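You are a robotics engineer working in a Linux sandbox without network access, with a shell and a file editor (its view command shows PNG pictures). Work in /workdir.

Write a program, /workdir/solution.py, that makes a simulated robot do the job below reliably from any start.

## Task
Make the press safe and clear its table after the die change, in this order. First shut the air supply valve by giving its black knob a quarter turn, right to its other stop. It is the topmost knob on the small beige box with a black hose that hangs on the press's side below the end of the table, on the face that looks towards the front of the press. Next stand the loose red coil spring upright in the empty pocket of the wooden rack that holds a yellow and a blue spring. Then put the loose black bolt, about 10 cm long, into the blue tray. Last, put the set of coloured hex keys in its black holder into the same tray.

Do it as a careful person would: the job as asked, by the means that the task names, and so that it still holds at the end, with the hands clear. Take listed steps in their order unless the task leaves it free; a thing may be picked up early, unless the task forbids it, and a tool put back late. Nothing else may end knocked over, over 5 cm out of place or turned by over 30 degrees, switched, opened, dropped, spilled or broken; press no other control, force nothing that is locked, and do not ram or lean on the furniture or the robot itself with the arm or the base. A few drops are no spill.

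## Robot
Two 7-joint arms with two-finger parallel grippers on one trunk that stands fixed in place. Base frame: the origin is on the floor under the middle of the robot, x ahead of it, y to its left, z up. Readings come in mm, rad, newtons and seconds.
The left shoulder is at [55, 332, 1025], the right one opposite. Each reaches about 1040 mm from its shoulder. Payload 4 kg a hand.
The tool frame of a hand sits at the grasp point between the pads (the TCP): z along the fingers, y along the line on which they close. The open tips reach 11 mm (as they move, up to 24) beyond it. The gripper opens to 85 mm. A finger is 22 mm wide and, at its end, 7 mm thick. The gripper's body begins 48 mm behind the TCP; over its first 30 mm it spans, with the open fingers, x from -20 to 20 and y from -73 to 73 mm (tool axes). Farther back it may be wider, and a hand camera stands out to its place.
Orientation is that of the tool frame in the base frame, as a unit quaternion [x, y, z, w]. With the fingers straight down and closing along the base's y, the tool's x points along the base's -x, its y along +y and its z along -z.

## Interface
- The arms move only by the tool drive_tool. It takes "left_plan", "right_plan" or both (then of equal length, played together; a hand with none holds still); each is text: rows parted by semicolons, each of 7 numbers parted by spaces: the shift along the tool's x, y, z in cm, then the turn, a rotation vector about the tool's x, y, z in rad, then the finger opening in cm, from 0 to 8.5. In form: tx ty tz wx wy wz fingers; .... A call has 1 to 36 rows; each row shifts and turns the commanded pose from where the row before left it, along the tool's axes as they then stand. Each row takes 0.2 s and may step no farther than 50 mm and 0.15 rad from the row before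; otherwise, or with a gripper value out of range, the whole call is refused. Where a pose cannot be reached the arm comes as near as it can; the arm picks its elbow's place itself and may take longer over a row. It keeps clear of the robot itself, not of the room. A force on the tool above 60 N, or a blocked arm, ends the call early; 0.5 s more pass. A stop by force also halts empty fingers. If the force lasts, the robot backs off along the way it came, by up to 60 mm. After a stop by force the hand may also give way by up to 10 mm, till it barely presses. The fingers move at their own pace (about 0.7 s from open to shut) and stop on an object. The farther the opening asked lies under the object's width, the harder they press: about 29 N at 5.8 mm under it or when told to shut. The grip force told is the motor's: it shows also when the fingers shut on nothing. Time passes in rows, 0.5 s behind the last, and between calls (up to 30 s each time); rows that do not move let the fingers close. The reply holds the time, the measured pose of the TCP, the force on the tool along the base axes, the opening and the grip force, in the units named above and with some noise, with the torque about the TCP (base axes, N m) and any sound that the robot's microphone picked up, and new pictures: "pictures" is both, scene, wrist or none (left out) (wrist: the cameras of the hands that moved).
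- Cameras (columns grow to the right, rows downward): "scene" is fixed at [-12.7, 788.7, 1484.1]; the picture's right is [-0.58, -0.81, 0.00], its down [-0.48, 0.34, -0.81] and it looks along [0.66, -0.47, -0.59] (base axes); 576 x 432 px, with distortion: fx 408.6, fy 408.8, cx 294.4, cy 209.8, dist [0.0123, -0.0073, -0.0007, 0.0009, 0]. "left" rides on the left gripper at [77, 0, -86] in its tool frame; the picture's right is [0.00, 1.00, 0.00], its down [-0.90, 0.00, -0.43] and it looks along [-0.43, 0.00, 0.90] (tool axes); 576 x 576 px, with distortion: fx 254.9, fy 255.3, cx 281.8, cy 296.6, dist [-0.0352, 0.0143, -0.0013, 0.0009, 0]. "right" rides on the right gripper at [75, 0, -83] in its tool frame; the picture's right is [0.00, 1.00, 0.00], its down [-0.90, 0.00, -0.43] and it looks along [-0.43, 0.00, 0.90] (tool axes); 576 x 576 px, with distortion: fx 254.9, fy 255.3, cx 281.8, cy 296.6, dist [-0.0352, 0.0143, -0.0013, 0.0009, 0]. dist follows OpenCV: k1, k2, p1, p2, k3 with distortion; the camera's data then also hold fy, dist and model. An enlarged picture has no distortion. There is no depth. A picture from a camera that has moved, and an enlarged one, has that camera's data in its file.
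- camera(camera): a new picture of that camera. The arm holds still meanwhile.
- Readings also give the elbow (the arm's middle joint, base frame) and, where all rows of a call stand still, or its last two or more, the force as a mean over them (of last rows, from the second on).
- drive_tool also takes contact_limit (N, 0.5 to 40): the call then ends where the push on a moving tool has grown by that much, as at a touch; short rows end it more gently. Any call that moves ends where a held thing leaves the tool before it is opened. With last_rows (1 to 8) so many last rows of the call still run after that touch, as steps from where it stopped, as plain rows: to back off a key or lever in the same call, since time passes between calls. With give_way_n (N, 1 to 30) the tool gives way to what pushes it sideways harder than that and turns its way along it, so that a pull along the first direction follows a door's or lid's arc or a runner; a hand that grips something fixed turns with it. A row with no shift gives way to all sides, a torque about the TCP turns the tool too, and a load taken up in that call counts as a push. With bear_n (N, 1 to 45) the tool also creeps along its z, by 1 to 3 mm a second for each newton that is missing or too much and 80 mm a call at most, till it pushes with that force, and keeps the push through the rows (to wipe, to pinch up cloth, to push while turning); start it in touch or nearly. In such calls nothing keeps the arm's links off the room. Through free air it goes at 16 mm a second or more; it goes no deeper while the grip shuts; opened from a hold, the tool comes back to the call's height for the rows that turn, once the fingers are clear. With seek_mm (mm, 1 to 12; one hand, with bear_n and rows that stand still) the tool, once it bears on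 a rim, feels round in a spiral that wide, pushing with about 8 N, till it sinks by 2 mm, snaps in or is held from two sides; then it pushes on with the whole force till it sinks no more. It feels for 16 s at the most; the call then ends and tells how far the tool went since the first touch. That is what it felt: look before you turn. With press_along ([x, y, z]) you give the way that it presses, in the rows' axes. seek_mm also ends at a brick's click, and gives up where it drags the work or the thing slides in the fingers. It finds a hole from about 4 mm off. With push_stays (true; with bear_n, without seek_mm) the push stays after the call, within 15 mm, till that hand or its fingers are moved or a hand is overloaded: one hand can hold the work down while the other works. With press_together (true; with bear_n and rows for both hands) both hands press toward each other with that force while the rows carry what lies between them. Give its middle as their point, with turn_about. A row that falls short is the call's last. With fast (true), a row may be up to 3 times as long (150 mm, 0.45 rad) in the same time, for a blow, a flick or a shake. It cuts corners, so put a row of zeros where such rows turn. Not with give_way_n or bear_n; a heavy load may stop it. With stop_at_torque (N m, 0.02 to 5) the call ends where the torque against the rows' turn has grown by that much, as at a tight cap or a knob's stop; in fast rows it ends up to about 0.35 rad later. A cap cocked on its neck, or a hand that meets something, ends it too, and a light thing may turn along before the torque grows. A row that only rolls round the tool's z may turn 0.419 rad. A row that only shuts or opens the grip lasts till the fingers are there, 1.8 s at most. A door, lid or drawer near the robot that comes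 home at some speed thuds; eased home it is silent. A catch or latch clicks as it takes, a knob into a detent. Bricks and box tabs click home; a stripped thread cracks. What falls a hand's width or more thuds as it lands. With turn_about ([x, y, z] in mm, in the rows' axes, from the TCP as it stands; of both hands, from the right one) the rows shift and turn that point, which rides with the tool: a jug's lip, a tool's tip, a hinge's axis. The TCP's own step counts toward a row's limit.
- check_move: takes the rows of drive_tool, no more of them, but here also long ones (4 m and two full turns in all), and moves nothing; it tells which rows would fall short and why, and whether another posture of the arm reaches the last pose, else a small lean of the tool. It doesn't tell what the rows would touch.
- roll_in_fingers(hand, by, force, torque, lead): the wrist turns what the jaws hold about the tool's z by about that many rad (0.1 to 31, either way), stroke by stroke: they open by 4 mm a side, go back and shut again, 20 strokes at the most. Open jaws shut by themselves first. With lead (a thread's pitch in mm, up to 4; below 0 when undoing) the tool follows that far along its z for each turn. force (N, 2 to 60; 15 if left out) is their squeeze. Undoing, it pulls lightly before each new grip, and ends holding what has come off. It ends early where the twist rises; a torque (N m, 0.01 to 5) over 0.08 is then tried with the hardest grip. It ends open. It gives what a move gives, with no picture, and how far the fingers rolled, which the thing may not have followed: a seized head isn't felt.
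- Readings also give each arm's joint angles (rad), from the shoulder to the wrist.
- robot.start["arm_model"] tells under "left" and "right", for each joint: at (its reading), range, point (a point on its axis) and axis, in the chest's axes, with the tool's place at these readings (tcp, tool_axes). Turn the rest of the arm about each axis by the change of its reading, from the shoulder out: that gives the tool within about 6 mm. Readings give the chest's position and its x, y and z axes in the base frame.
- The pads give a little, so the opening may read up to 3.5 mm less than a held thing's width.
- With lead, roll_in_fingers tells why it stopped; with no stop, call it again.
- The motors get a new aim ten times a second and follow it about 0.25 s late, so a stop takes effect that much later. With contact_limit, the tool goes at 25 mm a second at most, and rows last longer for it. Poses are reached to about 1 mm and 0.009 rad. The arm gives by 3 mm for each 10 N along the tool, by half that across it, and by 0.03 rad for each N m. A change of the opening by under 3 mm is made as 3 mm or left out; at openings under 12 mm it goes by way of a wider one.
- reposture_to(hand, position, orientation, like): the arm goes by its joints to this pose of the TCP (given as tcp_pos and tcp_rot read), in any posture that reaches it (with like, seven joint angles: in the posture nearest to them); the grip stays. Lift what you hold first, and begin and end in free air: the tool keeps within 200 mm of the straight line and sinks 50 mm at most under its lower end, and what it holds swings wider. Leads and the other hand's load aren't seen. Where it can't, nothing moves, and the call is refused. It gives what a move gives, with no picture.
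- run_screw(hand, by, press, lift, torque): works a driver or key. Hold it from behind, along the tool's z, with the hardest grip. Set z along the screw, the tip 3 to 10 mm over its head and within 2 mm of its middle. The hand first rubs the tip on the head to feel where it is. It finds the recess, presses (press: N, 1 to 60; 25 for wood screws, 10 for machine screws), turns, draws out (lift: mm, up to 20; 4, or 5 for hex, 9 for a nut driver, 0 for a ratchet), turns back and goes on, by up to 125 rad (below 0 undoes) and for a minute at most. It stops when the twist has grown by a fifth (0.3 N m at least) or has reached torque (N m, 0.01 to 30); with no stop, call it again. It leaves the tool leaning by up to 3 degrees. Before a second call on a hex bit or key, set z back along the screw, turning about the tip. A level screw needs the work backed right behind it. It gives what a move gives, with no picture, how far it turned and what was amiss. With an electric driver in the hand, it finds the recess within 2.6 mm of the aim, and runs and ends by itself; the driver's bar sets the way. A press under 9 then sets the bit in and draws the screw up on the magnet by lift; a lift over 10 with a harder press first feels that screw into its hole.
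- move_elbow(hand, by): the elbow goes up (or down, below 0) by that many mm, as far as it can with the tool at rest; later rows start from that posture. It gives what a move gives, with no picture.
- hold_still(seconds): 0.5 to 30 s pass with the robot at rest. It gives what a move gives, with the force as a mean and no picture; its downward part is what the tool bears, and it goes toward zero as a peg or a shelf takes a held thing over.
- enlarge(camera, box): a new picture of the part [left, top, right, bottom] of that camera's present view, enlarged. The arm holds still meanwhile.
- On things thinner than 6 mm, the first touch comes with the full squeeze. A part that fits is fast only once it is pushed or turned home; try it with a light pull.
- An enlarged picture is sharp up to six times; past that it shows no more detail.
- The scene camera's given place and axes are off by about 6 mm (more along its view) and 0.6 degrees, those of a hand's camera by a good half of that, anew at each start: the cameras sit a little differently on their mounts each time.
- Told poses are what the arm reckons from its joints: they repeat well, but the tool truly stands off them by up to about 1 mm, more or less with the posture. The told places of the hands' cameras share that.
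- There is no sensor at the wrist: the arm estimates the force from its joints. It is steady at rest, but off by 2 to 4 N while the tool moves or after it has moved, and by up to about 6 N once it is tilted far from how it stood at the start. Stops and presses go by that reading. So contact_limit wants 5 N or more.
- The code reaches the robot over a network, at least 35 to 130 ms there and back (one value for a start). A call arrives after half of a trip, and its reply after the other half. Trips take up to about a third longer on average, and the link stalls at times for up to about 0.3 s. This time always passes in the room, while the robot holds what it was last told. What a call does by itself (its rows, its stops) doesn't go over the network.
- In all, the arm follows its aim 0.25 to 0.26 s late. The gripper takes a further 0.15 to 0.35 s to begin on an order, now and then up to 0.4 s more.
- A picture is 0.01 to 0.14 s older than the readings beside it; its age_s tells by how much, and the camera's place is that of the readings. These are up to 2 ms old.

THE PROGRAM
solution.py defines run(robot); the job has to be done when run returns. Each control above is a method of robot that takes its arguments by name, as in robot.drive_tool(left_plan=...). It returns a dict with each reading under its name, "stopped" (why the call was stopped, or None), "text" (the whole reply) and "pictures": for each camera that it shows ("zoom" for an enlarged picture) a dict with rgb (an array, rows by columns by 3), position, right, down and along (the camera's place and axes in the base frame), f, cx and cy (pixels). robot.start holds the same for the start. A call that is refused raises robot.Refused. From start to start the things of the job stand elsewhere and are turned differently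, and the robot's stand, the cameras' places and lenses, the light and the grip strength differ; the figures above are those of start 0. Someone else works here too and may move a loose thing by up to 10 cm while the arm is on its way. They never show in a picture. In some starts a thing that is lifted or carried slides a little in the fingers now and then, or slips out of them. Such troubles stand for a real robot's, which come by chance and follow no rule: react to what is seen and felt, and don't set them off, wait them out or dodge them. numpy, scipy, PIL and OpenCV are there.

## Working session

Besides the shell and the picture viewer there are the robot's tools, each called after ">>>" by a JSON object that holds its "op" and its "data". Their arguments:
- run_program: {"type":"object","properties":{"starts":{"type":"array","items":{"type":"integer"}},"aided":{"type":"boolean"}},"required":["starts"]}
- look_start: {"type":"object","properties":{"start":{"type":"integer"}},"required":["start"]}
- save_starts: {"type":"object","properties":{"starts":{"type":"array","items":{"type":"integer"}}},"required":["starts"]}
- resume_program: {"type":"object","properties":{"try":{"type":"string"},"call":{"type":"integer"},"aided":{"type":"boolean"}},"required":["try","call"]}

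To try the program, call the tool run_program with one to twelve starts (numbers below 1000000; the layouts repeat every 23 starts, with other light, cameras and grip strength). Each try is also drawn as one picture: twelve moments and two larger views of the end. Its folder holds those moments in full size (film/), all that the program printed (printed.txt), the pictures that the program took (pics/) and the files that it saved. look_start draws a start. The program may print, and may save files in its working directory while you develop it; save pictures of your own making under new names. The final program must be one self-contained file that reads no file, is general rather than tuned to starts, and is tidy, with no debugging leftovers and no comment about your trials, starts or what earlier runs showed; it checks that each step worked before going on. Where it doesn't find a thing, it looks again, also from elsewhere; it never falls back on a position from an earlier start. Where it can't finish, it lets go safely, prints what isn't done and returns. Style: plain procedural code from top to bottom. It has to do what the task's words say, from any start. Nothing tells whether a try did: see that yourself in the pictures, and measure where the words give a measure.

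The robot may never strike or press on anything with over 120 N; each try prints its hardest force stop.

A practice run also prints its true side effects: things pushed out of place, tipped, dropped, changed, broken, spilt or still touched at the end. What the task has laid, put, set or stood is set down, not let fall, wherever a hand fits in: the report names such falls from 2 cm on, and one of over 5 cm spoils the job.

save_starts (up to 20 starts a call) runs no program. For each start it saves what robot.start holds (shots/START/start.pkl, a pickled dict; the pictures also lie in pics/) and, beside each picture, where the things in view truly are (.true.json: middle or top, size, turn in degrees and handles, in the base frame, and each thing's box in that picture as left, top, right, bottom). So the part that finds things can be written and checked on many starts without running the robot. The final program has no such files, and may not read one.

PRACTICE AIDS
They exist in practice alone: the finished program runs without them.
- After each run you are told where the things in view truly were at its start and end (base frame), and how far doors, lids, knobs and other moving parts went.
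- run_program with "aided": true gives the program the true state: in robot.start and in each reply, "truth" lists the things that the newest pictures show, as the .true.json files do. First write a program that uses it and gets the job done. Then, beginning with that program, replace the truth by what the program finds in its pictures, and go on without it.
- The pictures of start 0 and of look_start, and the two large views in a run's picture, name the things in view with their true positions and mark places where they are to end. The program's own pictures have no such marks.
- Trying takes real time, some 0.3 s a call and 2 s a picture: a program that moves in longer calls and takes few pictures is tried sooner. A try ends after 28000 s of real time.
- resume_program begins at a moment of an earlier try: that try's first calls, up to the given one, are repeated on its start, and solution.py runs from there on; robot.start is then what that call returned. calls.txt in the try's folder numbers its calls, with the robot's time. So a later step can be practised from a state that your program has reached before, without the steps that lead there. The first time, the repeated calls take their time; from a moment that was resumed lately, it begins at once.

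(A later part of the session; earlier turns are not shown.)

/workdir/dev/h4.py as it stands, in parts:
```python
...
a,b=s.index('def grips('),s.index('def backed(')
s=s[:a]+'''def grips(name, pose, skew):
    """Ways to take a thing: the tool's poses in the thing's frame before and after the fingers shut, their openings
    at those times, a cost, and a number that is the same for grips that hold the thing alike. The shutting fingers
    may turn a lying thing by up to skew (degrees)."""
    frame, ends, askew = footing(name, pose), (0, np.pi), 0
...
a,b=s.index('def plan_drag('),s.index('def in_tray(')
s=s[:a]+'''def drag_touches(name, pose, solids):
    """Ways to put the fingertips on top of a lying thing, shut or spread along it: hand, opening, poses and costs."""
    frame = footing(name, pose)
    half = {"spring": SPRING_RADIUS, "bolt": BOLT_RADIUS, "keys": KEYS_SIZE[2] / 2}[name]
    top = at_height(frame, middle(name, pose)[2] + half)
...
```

>>> {"op": "run_program", "data": {"starts": [3113,3114,3115,3116,3117,3118,3119,3120,3121,3122,3123,3124], "aided": false}}

```text
start 3113: the program ran to its end; ended at 569 s after 261 calls; force stops 0; side effects: none; picture: runs/082_start3113/film.png
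truly, at the start (base frame, mm): air supply valve middle [626.0, -37.0, 533.0], turned to 45.0 degrees (shut -45.0, open 45.0); die spring middle [790.0, -248.0, 945.0], turned -91.0 degrees; free spring pocket top [765.0, -360.0, 911.0], turned 90.0 degrees; short slot bolt middle [734.0, -12.0, 950.0], turned 54.0 degrees; parts tray middle [1015.0, 49.0, 937.0], turned 103.0 degrees; hex key set middle [965.0, -285.0, 914.0], turned -104.0 degrees
truly, at the end (base frame, mm): air supply valve middle [626.0, -37.0, 533.0], turned to -45.0 degrees (shut -45.0, open 45.0); die spring middle [764.0, -361.0, 957.0], turned -105.0 degrees; free spring pocket top [765.0, -360.0, 911.0], turned 90.0 degrees; short slot bolt middle [953.0, 54.0, 954.0], turned 77.0 degrees; parts tray middle [1015.0, 48.0, 937.0], turned 104.0 degrees; hex key set middle [1041.0, 67.0, 918.0], turned -146.0 degrees
truly, parts that move: air supply valve turns from -45 (shut) to 45 (open) degrees: 45 at the start, -45 to 45 on the way, -45 at the end

start 3114: the program ran to its end; ended at 356 s after 163 calls; force stops 0; side effects: none; picture: runs/082_start3114/film.png
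truly, at the start (base frame, mm): air supply valve middle [576.0, -137.0, 533.0], turned to 45.0 degrees (shut -45.0, open 45.0); die spring middle [656.0, -294.0, 945.0], turned -2.0 degrees; free spring pocket top [714.0, -460.0, 911.0], turned 90.0 degrees; short slot bolt middle [674.0, 5.0, 950.0], turned -65.0 degrees; parts tray middle [943.0, -48.0, 937.0], turned -40.0 degrees; hex key set middle [818.0, -297.0, 914.0], turned 19.0 degrees
truly, at the end (base frame, mm): air supply valve middle [576.0, -137.0, 533.0], turned to -45.0 degrees (shut -45.0, open 45.0); die spring middle [713.0, -459.0, 957.0], turned -18.0 degrees; free spring pocket top [714.0, -460.0, 911.0], turned 90.0 degrees; short slot bolt middle [890.0, -79.0, 954.0], turned -51.0 degrees; parts tray middle [944.0, -49.0, 937.0], turned -40.0 degrees; hex key set middle [973.0, -33.0, 918.0], turned 11.0 degrees
truly, parts that move: air supply valve turns from -45 (shut) to 45 (open) degrees: 45 at the start, -45 to 45 on the way, -45 at the end

start 3115: the program ran to its end; ended at 323 s after 139 calls; force stops 0; side effects: none; picture: runs/082_start3115/film.png
truly, at the start (base frame, mm): air supply valve middle [504.0, 311.0, 533.0], turned to 45.0 degrees (shut -45.0, open 45.0); die spring middle [814.0, 421.0, 945.0], turned 129.0 degrees; free spring pocket top [831.0, 180.0, 911.0], turned 135.0 degrees; short slot bolt middle [614.0, 461.0, 950.0], turned 6.0 degrees; parts tray middle [758.0, 693.0, 937.0], turned 178.0 degrees; hex key set middle [708.0, 346.0, 914.0], turned -128.0 degrees
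truly, at the end (base frame, mm): air supply valve middle [504.0, 311.0, 533.0], turned to -45.0 degrees (shut -45.0, open 45.0); die spring middle [829.0, 179.0, 957.0], turned 129.0 degrees; free spring pocket top [831.0, 180.0, 911.0], turned 135.0 degrees; short slot bolt middle [738.0, 755.0, 954.0], turned 6.0 degrees; parts tray middle [758.0, 693.0, 937.0], turned 178.0 degrees; hex key set middle [757.0, 692.0, 918.0], turned -153.0 degrees
truly, parts that move: air supply valve turns from -45 (shut) to 45 (open) degrees: 45 at the start, -45 to 45 on the way, -45 at the end

start 3116: the program ran to its end; ended at 380 s after 182 calls; force stops 0; side effects: none; picture: runs/082_start3116/film.png
truly, at the start (base frame, mm): air supply valve middle [676.0, -87.0, 533.0], turned to 45.0 degrees (shut -45.0, open 45.0); die spring middle [752.0, -271.0, 945.0], turned 180.0 degrees; free spring pocket top [815.0, -410.0, 911.0], turned 90.0 degrees; short slot bolt middle [760.0, -9.0, 950.0], turned -171.0 degrees; parts tray middle [941.0, -21.0, 937.0], turned 174.0 degrees; hex key set middle [837.0, -270.0, 914.0], turned 80.0 degrees
truly, at the end (base frame, mm): air supply valve middle [676.0, -87.0, 533.0], turned to -45.0 degrees (shut -45.0, open 45.0); die spring middle [815.0, -409.0, 957.0], turned 167.0 degrees; free spring pocket top [815.0, -410.0, 911.0], turned 90.0 degrees; short slot bolt middle [916.0, -78.0, 954.0], turned -176.0 degrees; parts tray middle [945.0, -20.0, 937.0], turned 175.0 degrees; hex key set middle [950.0, 8.0, 918.0], turned 6.0 degrees
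truly, parts that move: air supply valve turns from -45 (shut) to 45 (open) degrees: 45 at the start, -45 to 45 on the way, -45 at the end

start 3117: the program ran to its end; ended at 242 s after 114 calls; force stops 0; side effects: none; picture: runs/082_start3117/film.png
truly, at the start (base frame, mm): air supply valve middle [504.0, 311.0, 533.0], turned to 45.0 degrees (shut -45.0, open 45.0); die spring middle [754.0, 231.0, 945.0], turned -135.0 degrees; free spring pocket top [831.0, 180.0, 911.0], turned 135.0 degrees; short slot bolt middle [574.0, 364.0, 950.0], turned -124.0 degrees; parts tray middle [765.0, 673.0, 937.0], turned -14.0 degrees; hex key set middle [815.0, 324.0, 914.0], turned -173.0 degrees
truly, at the end (base frame, mm): air supply valve middle [504.0, 311.0, 533.0], turned to -45.0 degrees (shut -45.0, open 45.0); die spring middle [830.0, 178.0, 957.0], turned -117.0 degrees; free spring pocket top [831.0, 180.0, 911.0], turned 135.0 degrees; short slot bolt middle [758.0, 738.0, 954.0], turned -105.0 degrees; parts tray middle [765.0, 673.0, 937.0], turned -14.0 degrees; hex key set middle [762.0, 659.0, 918.0], turned -164.0 degrees
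truly, parts that move: air supply valve turns from -45 (shut) to 45 (open) degrees: 45 at the start, -45 to 45 on the way, -45 at the end; right run button slides from 0 (shut) to 6 (open) mm: -0 at the start, -0 to -0 on the way, -0 at the end

start 3118: the program ran to its end; ended at 469 s after 203 calls; force stops 0; side effects: none; picture: runs/082_start3118/film.png
truly, at the start (base frame, mm): air supply valve middle [626.0, -86.0, 533.0], turned to 45.0 degrees (shut -45.0, open 45.0); die spring middle [773.0, -325.0, 945.0], turned 114.0 degrees; free spring pocket top [765.0, -410.0, 911.0], turned 90.0 degrees; short slot bolt middle [739.0, -105.0, 950.0], turned 110.0 degrees; parts tray middle [1019.0, -10.0, 937.0], turned 74.0 degrees; hex key set middle [985.0, -260.0, 914.0], turned -165.0 degrees
truly, at the end (base frame, mm): air supply valve middle [626.0, -86.0, 533.0], turned to -45.0 degrees (shut -45.0, open 45.0); die spring middle [764.0, -411.0, 957.0], turned 107.0 degrees; free spring pocket top [765.0, -410.0, 911.0], turned 90.0 degrees; short slot bolt middle [960.0, -19.0, 954.0], turned 109.0 degrees; parts tray middle [1024.0, -12.0, 937.0], turned 75.0 degrees; hex key set middle [1057.0, -8.0, 918.0], turned -156.0 degrees
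truly, parts that move: air supply valve turns from -45 (shut) to 45 (open) degrees: 45 at the start, -45 to 45 on the way, -45 at the end

start 3119: the program ran to its end; ended at 457 s after 203 calls; force stops 0; side effects: none; picture: runs/082_start3119/film.png
truly, at the start (base frame, mm): air supply valve middle [626.0, -137.0, 533.0], turned to 45.0 degrees (shut -45.0, open 45.0); die spring middle [907.0, -317.0, 945.0], turned 18.0 degrees; free spring pocket top [764.0, -460.0, 911.0], turned 90.0 degrees; short slot bolt middle [769.0, -21.0, 950.0], turned -78.0 degrees; parts tray middle [999.0, -48.0, 937.0], turned 9.0 degrees; hex key set middle [1033.0, -410.0, 914.0], turned -157.0 degrees
truly, at the end (base frame, mm): air supply valve middle [626.0, -137.0, 533.0], turned to -45.0 degrees (shut -45.0, open 45.0); die spring middle [766.0, -458.0, 957.0], turned 8.0 degrees; free spring pocket top [764.0, -460.0, 911.0], turned 90.0 degrees; short slot bolt middle [985.0, -114.0, 954.0], turned -82.0 degrees; parts tray middle [997.0, -50.0, 937.0], turned 10.0 degrees; hex key set middle [990.0, -21.0, 918.0], turned -170.0 degrees
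truly, parts that move: air supply valve turns from -45 (shut) to 45 (open) degrees: 45 at the start, -45 to 45 on the way, -45 at the end

start 3120: the program ran to its end; ended at 398 s after 192 calls; force stops 0; side effects: none; picture: runs/082_start3120/film.png
truly, at the start (base frame, mm): air supply valve middle [626.0, -86.0, 533.0], turned to 45.0 degrees (shut -45.0, open 45.0); die spring middle [727.0, -317.0, 945.0], turned 88.0 degrees; free spring pocket top [765.0, -410.0, 911.0], turned 90.0 degrees; short slot bolt middle [801.0, -27.0, 950.0], turned 152.0 degrees; parts tray middle [939.0, -39.0, 937.0], turned 179.0 degrees; hex key set middle [821.0, -243.0, 914.0], turned -85.0 degrees
truly, at the end (base frame, mm): air supply valve middle [626.0, -86.0, 533.0], turned to -45.0 degrees (shut -45.0, open 45.0); die spring middle [765.0, -410.0, 957.0], turned 82.0 degrees; free spring pocket top [765.0, -410.0, 911.0], turned 90.0 degrees; short slot bolt middle [914.0, -102.0, 954.0], turned 176.0 degrees; parts tray middle [938.0, -42.0, 937.0], turned 179.0 degrees; hex key set middle [937.0, -9.0, 918.0], turned -170.0 degrees
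truly, parts that move: air supply valve turns from -45 (shut) to 45 (open) degrees: 45 at the start, -45 to 45 on the way, -45 at the end

start 3121: the program ran to its end; ended at 471 s after 192 calls; force stops 0; side effects: none; picture: runs/082_start3121/film.png
truly, at the start (base frame, mm): air supply valve middle [626.0, -137.0, 533.0], turned to 45.0 degrees (shut -45.0, open 45.0); die spring middle [726.0, -361.0, 945.0], turned 120.0 degrees; free spring pocket top [764.0, -460.0, 911.0], turned 90.0 degrees; short slot bolt middle [789.0, -148.0, 950.0], turned -38.0 degrees; parts tray middle [1004.0, -53.0, 937.0], turned -48.0 degrees; hex key set middle [1054.0, -427.0, 914.0], turned -36.0 degrees
truly, at the end (base frame, mm): air supply valve middle [626.0, -137.0, 533.0], turned to -45.0 degrees (shut -45.0, open 45.0); die spring middle [763.0, -462.0, 957.0], turned 110.0 degrees; free spring pocket top [764.0, -460.0, 911.0], turned 90.0 degrees; short slot bolt middle [949.0, -76.0, 954.0], turned -35.0 degrees; parts tray middle [1004.0, -52.0, 937.0], turned -47.0 degrees; hex key set middle [1037.0, -42.0, 918.0], turned -7.0 degrees
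truly, parts that move: air supply valve turns from -45 (shut) to 45 (open) degrees: 45 at the start, -45 to 45 on the way, -45 at the end

start 3122: the program ran to its end; ended at 347 s after 169 calls; force stops 0; side effects: none; picture: runs/082_start3122/film.png
truly, at the start (base frame, mm): air supply valve middle [626.0, -37.0, 533.0], turned to 45.0 degrees (shut -45.0, open 45.0); die spring middle [887.0, -279.0, 945.0], turned 133.0 degrees; free spring pocket top [765.0, -360.0, 911.0], turned 90.0 degrees; short slot bolt middle [705.0, 38.0, 950.0], turned 116.0 degrees; parts tray middle [910.0, 33.0, 937.0], turned -81.0 degrees; hex key set middle [743.0, -242.0, 914.0], turned -116.0 degrees
truly, at the end (base frame, mm): air supply valve middle [626.0, -37.0, 533.0], turned to -45.0 degrees (shut -45.0, open 45.0); die spring middle [763.0, -358.0, 957.0], turned 151.0 degrees; free spring pocket top [765.0, -360.0, 911.0], turned 90.0 degrees; short slot bolt middle [865.0, -2.0, 954.0], turned 98.0 degrees; parts tray middle [919.0, 33.0, 937.0], turned -81.0 degrees; hex key set middle [947.0, 50.0, 918.0], turned -130.0 degrees
truly, parts that move: air supply valve turns from -45 (shut) to 45 (open) degrees: 45 at the start, -45 to 45 on the way, -45 at the end

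start 3123: the program ran to its end; ended at 243 s after 111 calls; force stops 0; side effects: none; picture: runs/082_start3123/film.png
truly, at the start (base frame, mm): air supply valve middle [504.0, 311.0, 533.0], turned to 45.0 degrees (shut -45.0, open 45.0); die spring middle [691.0, 316.0, 945.0], turned -122.0 degrees; free spring pocket top [831.0, 180.0, 911.0], turned 135.0 degrees; short slot bolt middle [690.0, 529.0, 950.0], turned 75.0 degrees; parts tray middle [793.0, 699.0, 937.0], turned -7.0 degrees; hex key set middle [754.0, 388.0, 914.0], turned 88.0 degrees
truly, at the end (base frame, mm): air supply valve middle [504.0, 311.0, 533.0], turned to -45.0 degrees (shut -45.0, open 45.0); die spring middle [830.0, 180.0, 957.0], turned -101.0 degrees; free spring pocket top [831.0, 180.0, 911.0], turned 135.0 degrees; short slot bolt middle [778.0, 763.0, 954.0], turned 82.0 degrees; parts tray middle [793.0, 699.0, 937.0], turned -7.0 degrees; hex key set middle [792.0, 684.0, 918.0], turned 14.0 degrees
truly, parts that move: air supply valve turns from -45 (shut) to 45 (open) degrees: 45 at the start, -45 to 45 on the way, -45 at the end; press emergency stop slides from 0 (shut) to 8 (open) mm: 0 at the start, 0 to 0 on the way, 0 at the end

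start 3124: the program ran to its end; ended at 231 s after 107 calls; force stops 0; side effects: none; picture: runs/082_start3124/film.png
truly, at the start (base frame, mm): air supply valve middle [504.0, 311.0, 533.0], turned to 45.0 degrees (shut -45.0, open 45.0); die spring middle [649.0, 290.0, 945.0], turned 128.0 degrees; free spring pocket top [831.0, 180.0, 911.0], turned 135.0 degrees; short slot bolt middle [695.0, 493.0, 950.0], turned 99.0 degrees; parts tray middle [770.0, 667.0, 937.0], turned 54.0 degrees; hex key set middle [914.0, 422.0, 914.0], turned 177.0 degrees
truly, at the end (base frame, mm): air supply valve middle [504.0, 311.0, 533.0], turned to -45.0 degrees (shut -45.0, open 45.0); die spring middle [830.0, 180.0, 957.0], turned 148.0 degrees; free spring pocket top [831.0, 180.0, 911.0], turned 135.0 degrees; short slot bolt middle [708.0, 683.0, 954.0], turned 142.0 degrees; parts tray middle [770.0, 667.0, 937.0], turned 54.0 degrees; hex key set middle [797.0, 649.0, 918.0], turned -126.0 degrees
truly, parts that move: air supply valve turns from -45 (shut) to 45 (open) degrees: 45 at the start, -45 to 45 on the way, -45 at the end; right run button slides from 0 (shut) to 6 (open) mm: -0 at the start, -0 to -0 on the way, -0 at the end
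```

```bash
cd /workdir; python - <<'E'
import glob,re
for d in sorted(glob.glob('runs/07[89]_*')+glob.glob('runs/08[02]_*')):
    s=''.join({'reposture_to':'r','drive_tool':'d','camera':'c'}[l.split()[3]] for l in open(d+'/calls.txt') if len(l.split())>3)
    # handling = two looks, then drives up to the next travel
    segs=[m.group(1) for m in re.finditer(r'rdcdc([dc]*)',s)][1:]
    segs=[g for g in segs]
    f=lambda g:re.sub(r'd+',lambda m:str(len(m.group())),g)
    print(d[-4:],' '.join(f(g) for g in segs))
E
sed -n '/^# -* seeing/,$p' dev/parts/p2a_core.py | head -0; wc -l dev/parts/*.py
```

```text
2036 6c2 4c6c 4c6c 4c6c
2037 7c1 4c6c 4c6c 10c 18c 4c6c 18c
2038 6c1 6c 4c6c 4c6c 7c 7c 10c 13c 4c6c 14c
2039 6c1 4c6c 4c6c 10c 14c 4c6c 14c
2040 7c1 4c6c 4c6c 10c 17c 4c6c 17c
2041 6c1 4c6c 4c6c 16c 1 4c6c 16c
2042 6c2 4c6c 4c6c 5c 4c6c
2043 6c2 4c6c 4c6c 4c6c
2044 6c1 4c6c 4c6c 10c 18c 4c6c 18c
2045 6c2 4c6c 4c6c 4c6c
2046 6c1 4c6c 5c 4c6c 6c 10c 9c 4c6c 9c
2047 6c2 4c6c 4c6c 10c 4c6c
2048 6c1 4c6c 4c6c 7c 10c 17c 4c6c 16c
2049 6c1 4c6c 5c 1 5c 5c 4c6c 8c 10c 12c 4c6c 12c
2050 6c1 4c6c 4c6c 10c 12c 4c6c 12c
2051 6c1 4c6c 4c6c 13c 4c6c 13c
2052 6c2 4c6c 4c6c 7c 4c6c
2053 6c1 4c6c 4c6c 1 7c 10c 18c 4c6c 18c
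2054 6c2 4c6c 4c6c 4c6c
2055 6c1 4c6c 4c6c 8c 10c 18c 4c6c 18c
2056 8c1 4c9c 4c6c 14c 4c6c 14c
2057 6c2 5c 4c6c 4c6c 4c6c
2058 6c1 4c6c 4c6c 10c 15c 6c 4c6c 15c
2059 7c2 4c6c 4c6c 1 4c6c
3101 6c2 4c6c 5c 6c 5c 10c 4c6c 13c 4c6c 16c
3102 7c1 4c6c 4c6c 10c 18c 5c 4c6c 17c
3103 6c2 6c 4c6c 4c6c 4c6c
3104 6c1 4c6c 5c 4c6c 8c 10c 10c 6c 4c6c 9c
3105 6c2 4c6c 4c6c 10c 4c6c
3106 6c1 4c6c 4c6c 7c 5c 1 10c 17c 4c6c 16c
3107 6c1 4c6c 4c6c 8c 10c 12c 4c6c 12c
3108 6c1 4c6c 4c6c 10c 10c 4c6c 12c
3109 6c1 4c6c 4c6c 16c 4c6c 16c
3110 6c2 7c
3111 6c1 4c6c 4c6c 7c 21c 4c6c 20c
3112 6c2 4c6c 4c6c 5c 4c6c
3113 6c1 4c6c 4c6c 8c 10c 11c 15c 10c 4c6c 21c
3114 6c1 4c6c 4c6c 14c 4c6c 14c
3115 6c2 4c6c 5c 4c6c 6c 4c6c
3116 6c1 4c6c 4c6c 10c 15c 4c6c 15c
3117 6c2 4c6c 4c6c 1 4c6c
3118 6c1 4c6c 4c6c 10c 1 18c 4c6c 18c
3119 6c1 4c6c 4c6c 7c 10c 15c 4c6c 15c
3120 6c1 4c6c 5c 4c6c 10c 14c 4c6c 14c
3121 6c1 4c6c 4c6c 10c 18c 4c6c 18c
3122 7c1 4c6c 4c6c 15c 4c6c 16c
3123 6c2 4c6c 4c6c 4c6c
3124 6c2 4c6c 4c6c 4c6c
  100 dev/parts/dbg.py
  281 dev/parts/p0_head.py
  250 dev/parts/p1_motion.py
   23 dev/parts/p2_truth.py
  231 dev/parts/p2a_core.py
  168 dev/parts/p2b_find.py
  356 dev/parts/p3_plan.py
  356 dev/parts/p4_steps.py
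 1765 total
```

```bash
cd /workdir; python - <<'E'
import glob,re
for n in ('3115','3120','3113'):
    d=glob.glob('runs/082_start'+n)[0]
    L=[l.split() for l in open(d+'/calls.txt') if len(l.split())>3]
    s=''.join({'reposture_to':'r','drive_tool':'d','camera':'c'}[l[3]] for l in L)
    for m in list(re.finditer(r'rdcdc([dc]*)',s))[1:]:
        g=m.group(1)
        if g in('dddddc','ddddddc') or n=='3113' and g=='d'*10+'c':
            i=m.start(1); print(n,g,[(L[k][0],round(float(L[k][1])-float(L[k-1][1]),1)) for k in range(i,i+len(g))])
E
cat > solution.py <<'E'
def run(robot):
    print([line for line in robot.start["text"].split("\n") if "stopped" in line or "heard" in line or "width" in line])
E
```

```text
3115 dddddc [('76', 3.0), ('77', 1.8), ('78', 1.3), ('79', 1.4), ('80', 1.8), ('81', 0.0)]
3115 ddddddc [('110', 2.9), ('111', 1.9), ('112', 1.5), ('113', 0.8), ('114', 1.3), ('115', 1.6), ('116', 0.1)]
3120 dddddc [('77', 4.7), ('78', 1.9), ('79', 1.6), ('80', 1.3), ('81', 1.8), ('82', 0.0)]
3113 ddddddddddc [('125', 3.8), ('126', 1.6), ('127', 1.2), ('128', 3.5), ('129', 0.8), ('130', 1.5), ('131', 2.0), ('132', 1.2), ('133', 2.2), ('134', 1.5), ('135', 0.1)]
3113 ddddddddddc [('197', 3.1), ('198', 1.5), ('199', 1.8), ('200', 2.1), ('201', 1.5), ('202', 1.3), ('203', 1.2), ('204', 1.4), ('205', 1.4), ('206', 2.0), ('207', 0.2)]
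```

>>> {"op": "resume_program", "data": {"try": "082_start3115", "call": 78}}

```text
start 3115: the program ran to its end; ended at 189 s after 0 calls; force stops 0; side effects: none; picture: runs/083_start3115/film.png
truly, at the start (base frame, mm): air supply valve middle [504.0, 311.0, 533.0], turned to 45.0 degrees (shut -45.0, open 45.0); die spring middle [814.0, 421.0, 945.0], turned 129.0 degrees; free spring pocket top [831.0, 180.0, 911.0], turned 135.0 degrees; short slot bolt middle [614.0, 461.0, 950.0], turned 6.0 degrees; parts tray middle [758.0, 693.0, 937.0], turned 178.0 degrees; hex key set middle [708.0, 346.0, 914.0], turned -128.0 degrees
truly, at the end (base frame, mm): air supply valve middle [504.0, 311.0, 533.0], turned to -45.0 degrees (shut -45.0, open 45.0); die spring middle [829.0, 179.0, 957.0], turned 129.0 degrees; free spring pocket top [831.0, 180.0, 911.0], turned 135.0 degrees; short slot bolt middle [616.0, 463.0, 950.0], turned 3.0 degrees; parts tray middle [758.0, 693.0, 937.0], turned 178.0 degrees; hex key set middle [708.0, 346.0, 914.0], turned -128.0 degrees; small step block middle [881.0, 542.0, 917.0], turned -110.0 degrees; die spring middle [872.0, 221.0, 957.0], turned 135.0 degrees; die spring middle [913.0, 262.0, 957.0], turned 135.0 degrees; spring rack middle [872.0, 221.0, 922.0], turned -135.0 degrees
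truly, parts that move: air supply valve turns from -45 (shut) to 45 (open) degrees: 45 at the start, -45 to 45 on the way, -45 at the end
['left_width: 0.0', 'right_width: 85.1', 'stopped in row 5 (left hand): the held thing left the tool; the commanded pose is now the measured one']
```

>>> {"op": "resume_program", "data": {"try": "082_start3115", "call": 112}}

```text
start 3115: the program ran to its end; ended at 265 s after 0 calls; force stops 0; side effects: hex key set is still touched; picture: runs/084_start3115/film.png
truly, at the start (base frame, mm): air supply valve middle [504.0, 311.0, 533.0], turned to 45.0 degrees (shut -45.0, open 45.0); die spring middle [814.0, 421.0, 945.0], turned 129.0 degrees; free spring pocket top [831.0, 180.0, 911.0], turned 135.0 degrees; short slot bolt middle [614.0, 461.0, 950.0], turned 6.0 degrees; parts tray middle [758.0, 693.0, 937.0], turned 178.0 degrees; hex key set middle [708.0, 346.0, 914.0], turned -128.0 degrees
truly, at the end (base frame, mm): air supply valve middle [504.0, 311.0, 533.0], turned to -45.0 degrees (shut -45.0, open 45.0); die spring middle [829.0, 179.0, 957.0], turned 129.0 degrees; free spring pocket top [831.0, 180.0, 911.0], turned 135.0 degrees; short slot bolt middle [738.0, 755.0, 954.0], turned 6.0 degrees; parts tray middle [758.0, 693.0, 937.0], turned 178.0 degrees; hex key set middle [708.0, 345.0, 1016.0], turned -128.0 degrees; die spring middle [872.0, 221.0, 957.0], turned 135.0 degrees; spring rack middle [872.0, 221.0, 922.0], turned -135.0 degrees; die spring middle [913.0, 262.0, 957.0], turned 135.0 degrees; small step block middle [881.0, 542.0, 917.0], turned -110.0 degrees; rear heel block middle [1057.0, 492.0, 909.0], turned -135.0 degrees
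truly, parts that move: air supply valve turns from -45 (shut) to 45 (open) degrees: 45 at the start, -45 to 45 on the way, -45 at the end
['left_width: 36.1', 'right_width: 85.1']
```

>>> {"op": "resume_program", "data": {"try": "082_start3120", "call": 79}}

```text
start 3120: the program ran to its end; ended at 173 s after 0 calls; force stops 0; side effects: none; picture: runs/085_start3120/film.png
truly, at the start (base frame, mm): air supply valve middle [626.0, -86.0, 533.0], turned to 45.0 degrees (shut -45.0, open 45.0); die spring middle [727.0, -317.0, 945.0], turned 88.0 degrees; free spring pocket top [765.0, -410.0, 911.0], turned 90.0 degrees; short slot bolt middle [801.0, -27.0, 950.0], turned 152.0 degrees; parts tray middle [939.0, -39.0, 937.0], turned 179.0 degrees; hex key set middle [821.0, -243.0, 914.0], turned -85.0 degrees
truly, at the end (base frame, mm): air supply valve middle [626.0, -86.0, 533.0], turned to -45.0 degrees (shut -45.0, open 45.0); die spring middle [765.0, -410.0, 957.0], turned 82.0 degrees; free spring pocket top [765.0, -410.0, 911.0], turned 90.0 degrees; short slot bolt middle [799.0, -26.0, 950.0], turned 160.0 degrees; parts tray middle [939.0, -39.0, 937.0], turned 179.0 degrees; hex key set middle [821.0, -243.0, 914.0], turned -85.0 degrees; small step block middle [1056.0, -190.0, 917.0], turned -155.0 degrees; die spring middle [823.0, -410.0, 957.0], turned 90.0 degrees; die spring middle [881.0, -410.0, 957.0], turned 90.0 degrees; spring rack middle [823.0, -410.0, 922.0], turned 180.0 degrees
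truly, parts that move: air supply valve turns from -45 (shut) to 45 (open) degrees: 45 at the start, -45 to 45 on the way, -45 at the end
['left_width: 35.7', 'right_width: 0.0', 'stopped in row 5 (right hand): the held thing left the tool; the commanded pose is now the measured one']
```

>>> {"op": "resume_program", "data": {"try": "082_start3115", "call": 113}}

```text
start 3115: the program ran to its end; ended at 266 s after 0 calls; force stops 0; side effects: hex key set is still touched; picture: runs/086_start3115/film.png
truly, at the start (base frame, mm): air supply valve middle [504.0, 311.0, 533.0], turned to 45.0 degrees (shut -45.0, open 45.0); die spring middle [814.0, 421.0, 945.0], turned 129.0 degrees; free spring pocket top [831.0, 180.0, 911.0], turned 135.0 degrees; short slot bolt middle [614.0, 461.0, 950.0], turned 6.0 degrees; parts tray middle [758.0, 693.0, 937.0], turned 178.0 degrees; hex key set middle [708.0, 346.0, 914.0], turned -128.0 degrees
truly, at the end (base frame, mm): air supply valve middle [504.0, 311.0, 533.0], turned to -45.0 degrees (shut -45.0, open 45.0); die spring middle [829.0, 179.0, 957.0], turned 129.0 degrees; free spring pocket top [831.0, 180.0, 911.0], turned 135.0 degrees; short slot bolt middle [738.0, 755.0, 954.0], turned 6.0 degrees; parts tray middle [758.0, 693.0, 937.0], turned 178.0 degrees; hex key set middle [708.0, 345.0, 1014.0], turned -128.0 degrees; die spring middle [872.0, 221.0, 957.0], turned 135.0 degrees; spring rack middle [872.0, 221.0, 922.0], turned -135.0 degrees; die spring middle [913.0, 262.0, 957.0], turned 135.0 degrees; small step block middle [881.0, 542.0, 917.0], turned -110.0 degrees; rear heel block middle [1057.0, 492.0, 909.0], turned -135.0 degrees
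truly, parts that move: air supply valve turns from -45 (shut) to 45 (open) degrees: 45 at the start, -45 to 45 on the way, -45 at the end
['left_width: 36.1', 'right_width: 85.1']
```

```bash
cd /workdir; cp dev/final_v5.py solution.py; ls runs/082_start3115/pics | grep png | tail -12 | tr '\n' ' '; sed -n 104,139p runs/082_start3115/calls.txt | awk '{printf "%s:%s:%s ", $1,$2,substr($4,1,1)}'; python - <<'E'
import glob,cv2,numpy as np
f=sorted(glob.glob('/workdir/runs/082_start3115/pics/*.png'))[-9:-1]
ims=[cv2.putText(cv2.resize(cv2.imread(x),(320,320)),x.split('/')[-1],(5,15),0,.5,(0,255,255),1) for x in f]
cv2.imwrite('/workdir/dev/t.png',np.vstack([np.hstack(ims[:4]),np.hstack(ims[4:])]))
E
```

```text
111_left.png 117_left.png 125_left.png 127_left.png 132_left.png 134_left.png 142_left.png 144_left.png 149_left.png 151_left.png 157_left.png 164_left.png 104:251.1:d 105:255.4:r 106:256.2:d 107:256.2:c 108:257.9:d 109:258.0:c 110:260.9:d 111:262.8:d 112:264.3:d 113:265.1:d 114:266.4:d 115:268.0:d 116:268.1:c 117:272.4:r 118:272.4:c 119:289.4:d 120:292.4:r 121:293.1:d 122:293.2:c 123:295.1:d 124:295.2:c 125:298.1:d 126:300.0:d 127:301.8:d 128:304.9:d 129:305.0:c 130:307.4:d 131:311.5:d 132:313.2:d 133:314.4:d 134:315.8:d 135:316.9:d 136:317.0:c 137:319.3:r 138:321.2:r 139:323.1:r 
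```

View /workdir/dev/t.png

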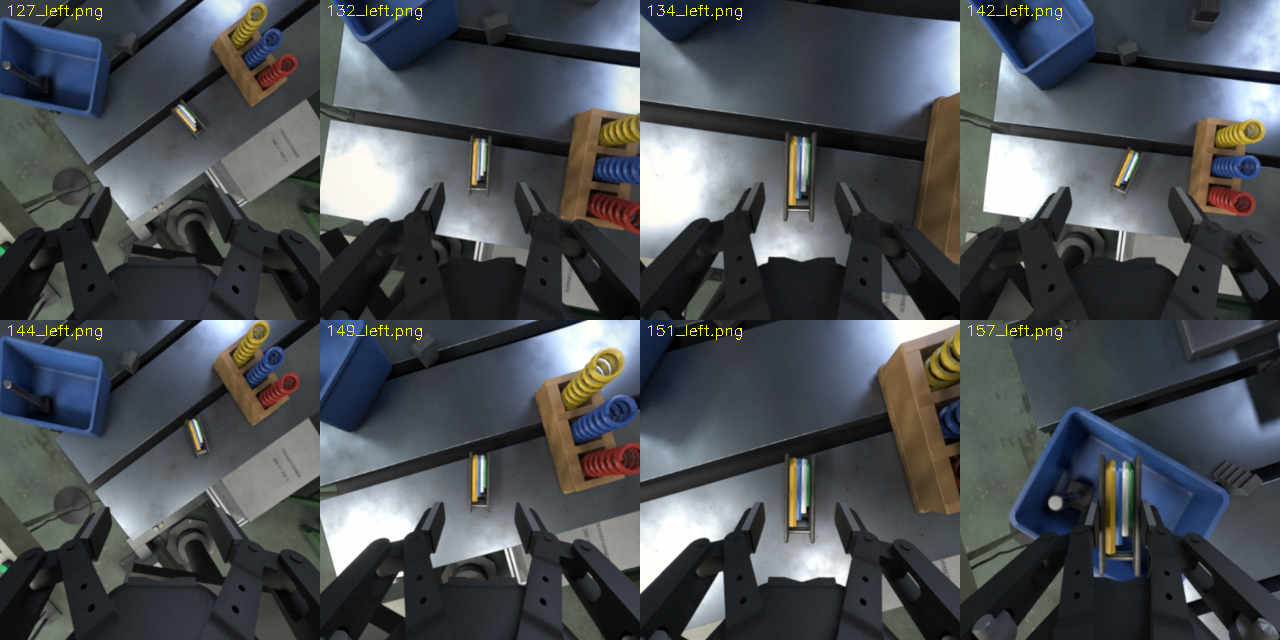

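```bash
cd /workdir; cmp solution.py runs/082_start3124/solution.py && echo "identical to the tested file"; python -m py_compile solution.py && echo compiles; awk 'length>120' solution.py | wc -l; grep -n -i -E "debug|truth|open\(|pickle|imwrite|trial |earlier run|start [0-9]|sleep|TODO" solution.py; grep -n "print(" solution.py; python - <<'E'
import ast,re
src=open('/workdir/solution.py').read(); t=ast.parse(src)
names=[n.name for n in t.body if isinstance(n,(ast.FunctionDef,ast.ClassDef))]
for n in t.body:
    if isinstance(n,ast.Assign): names+=[x.id for x in ast.walk(n.targets[0]) if isinstance(x,ast.Name)]
    if isinstance(n,(ast.Import,ast.ImportFrom)): names+=[a.asname or a.name for a in n.names]
used={x.id for x in ast.walk(t) if isinstance(x,ast.Name) and isinstance(x.ctx,ast.Load)}
print('unused:',[n for n in names if n not in used]); print('dupes:',{n for n in names if names.count(n)>1})
E
cat runs/07[89]_*/printed.txt runs/08[02]_*/printed.txt
```

```text
identical to the tested file
compiles
0
1624:        print(f"Not done: {what} ({trouble}).")
1640:            print(f"Not done: {what} (it has to wait for the step before).")
unused: []
dupes: set()
Not done: standing the red spring in the rack (could not find the spring).
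Not done: putting the bolt into the tray (it has to wait for the step before).
Not done: putting the hex keys into the tray (it has to wait for the step before).
```

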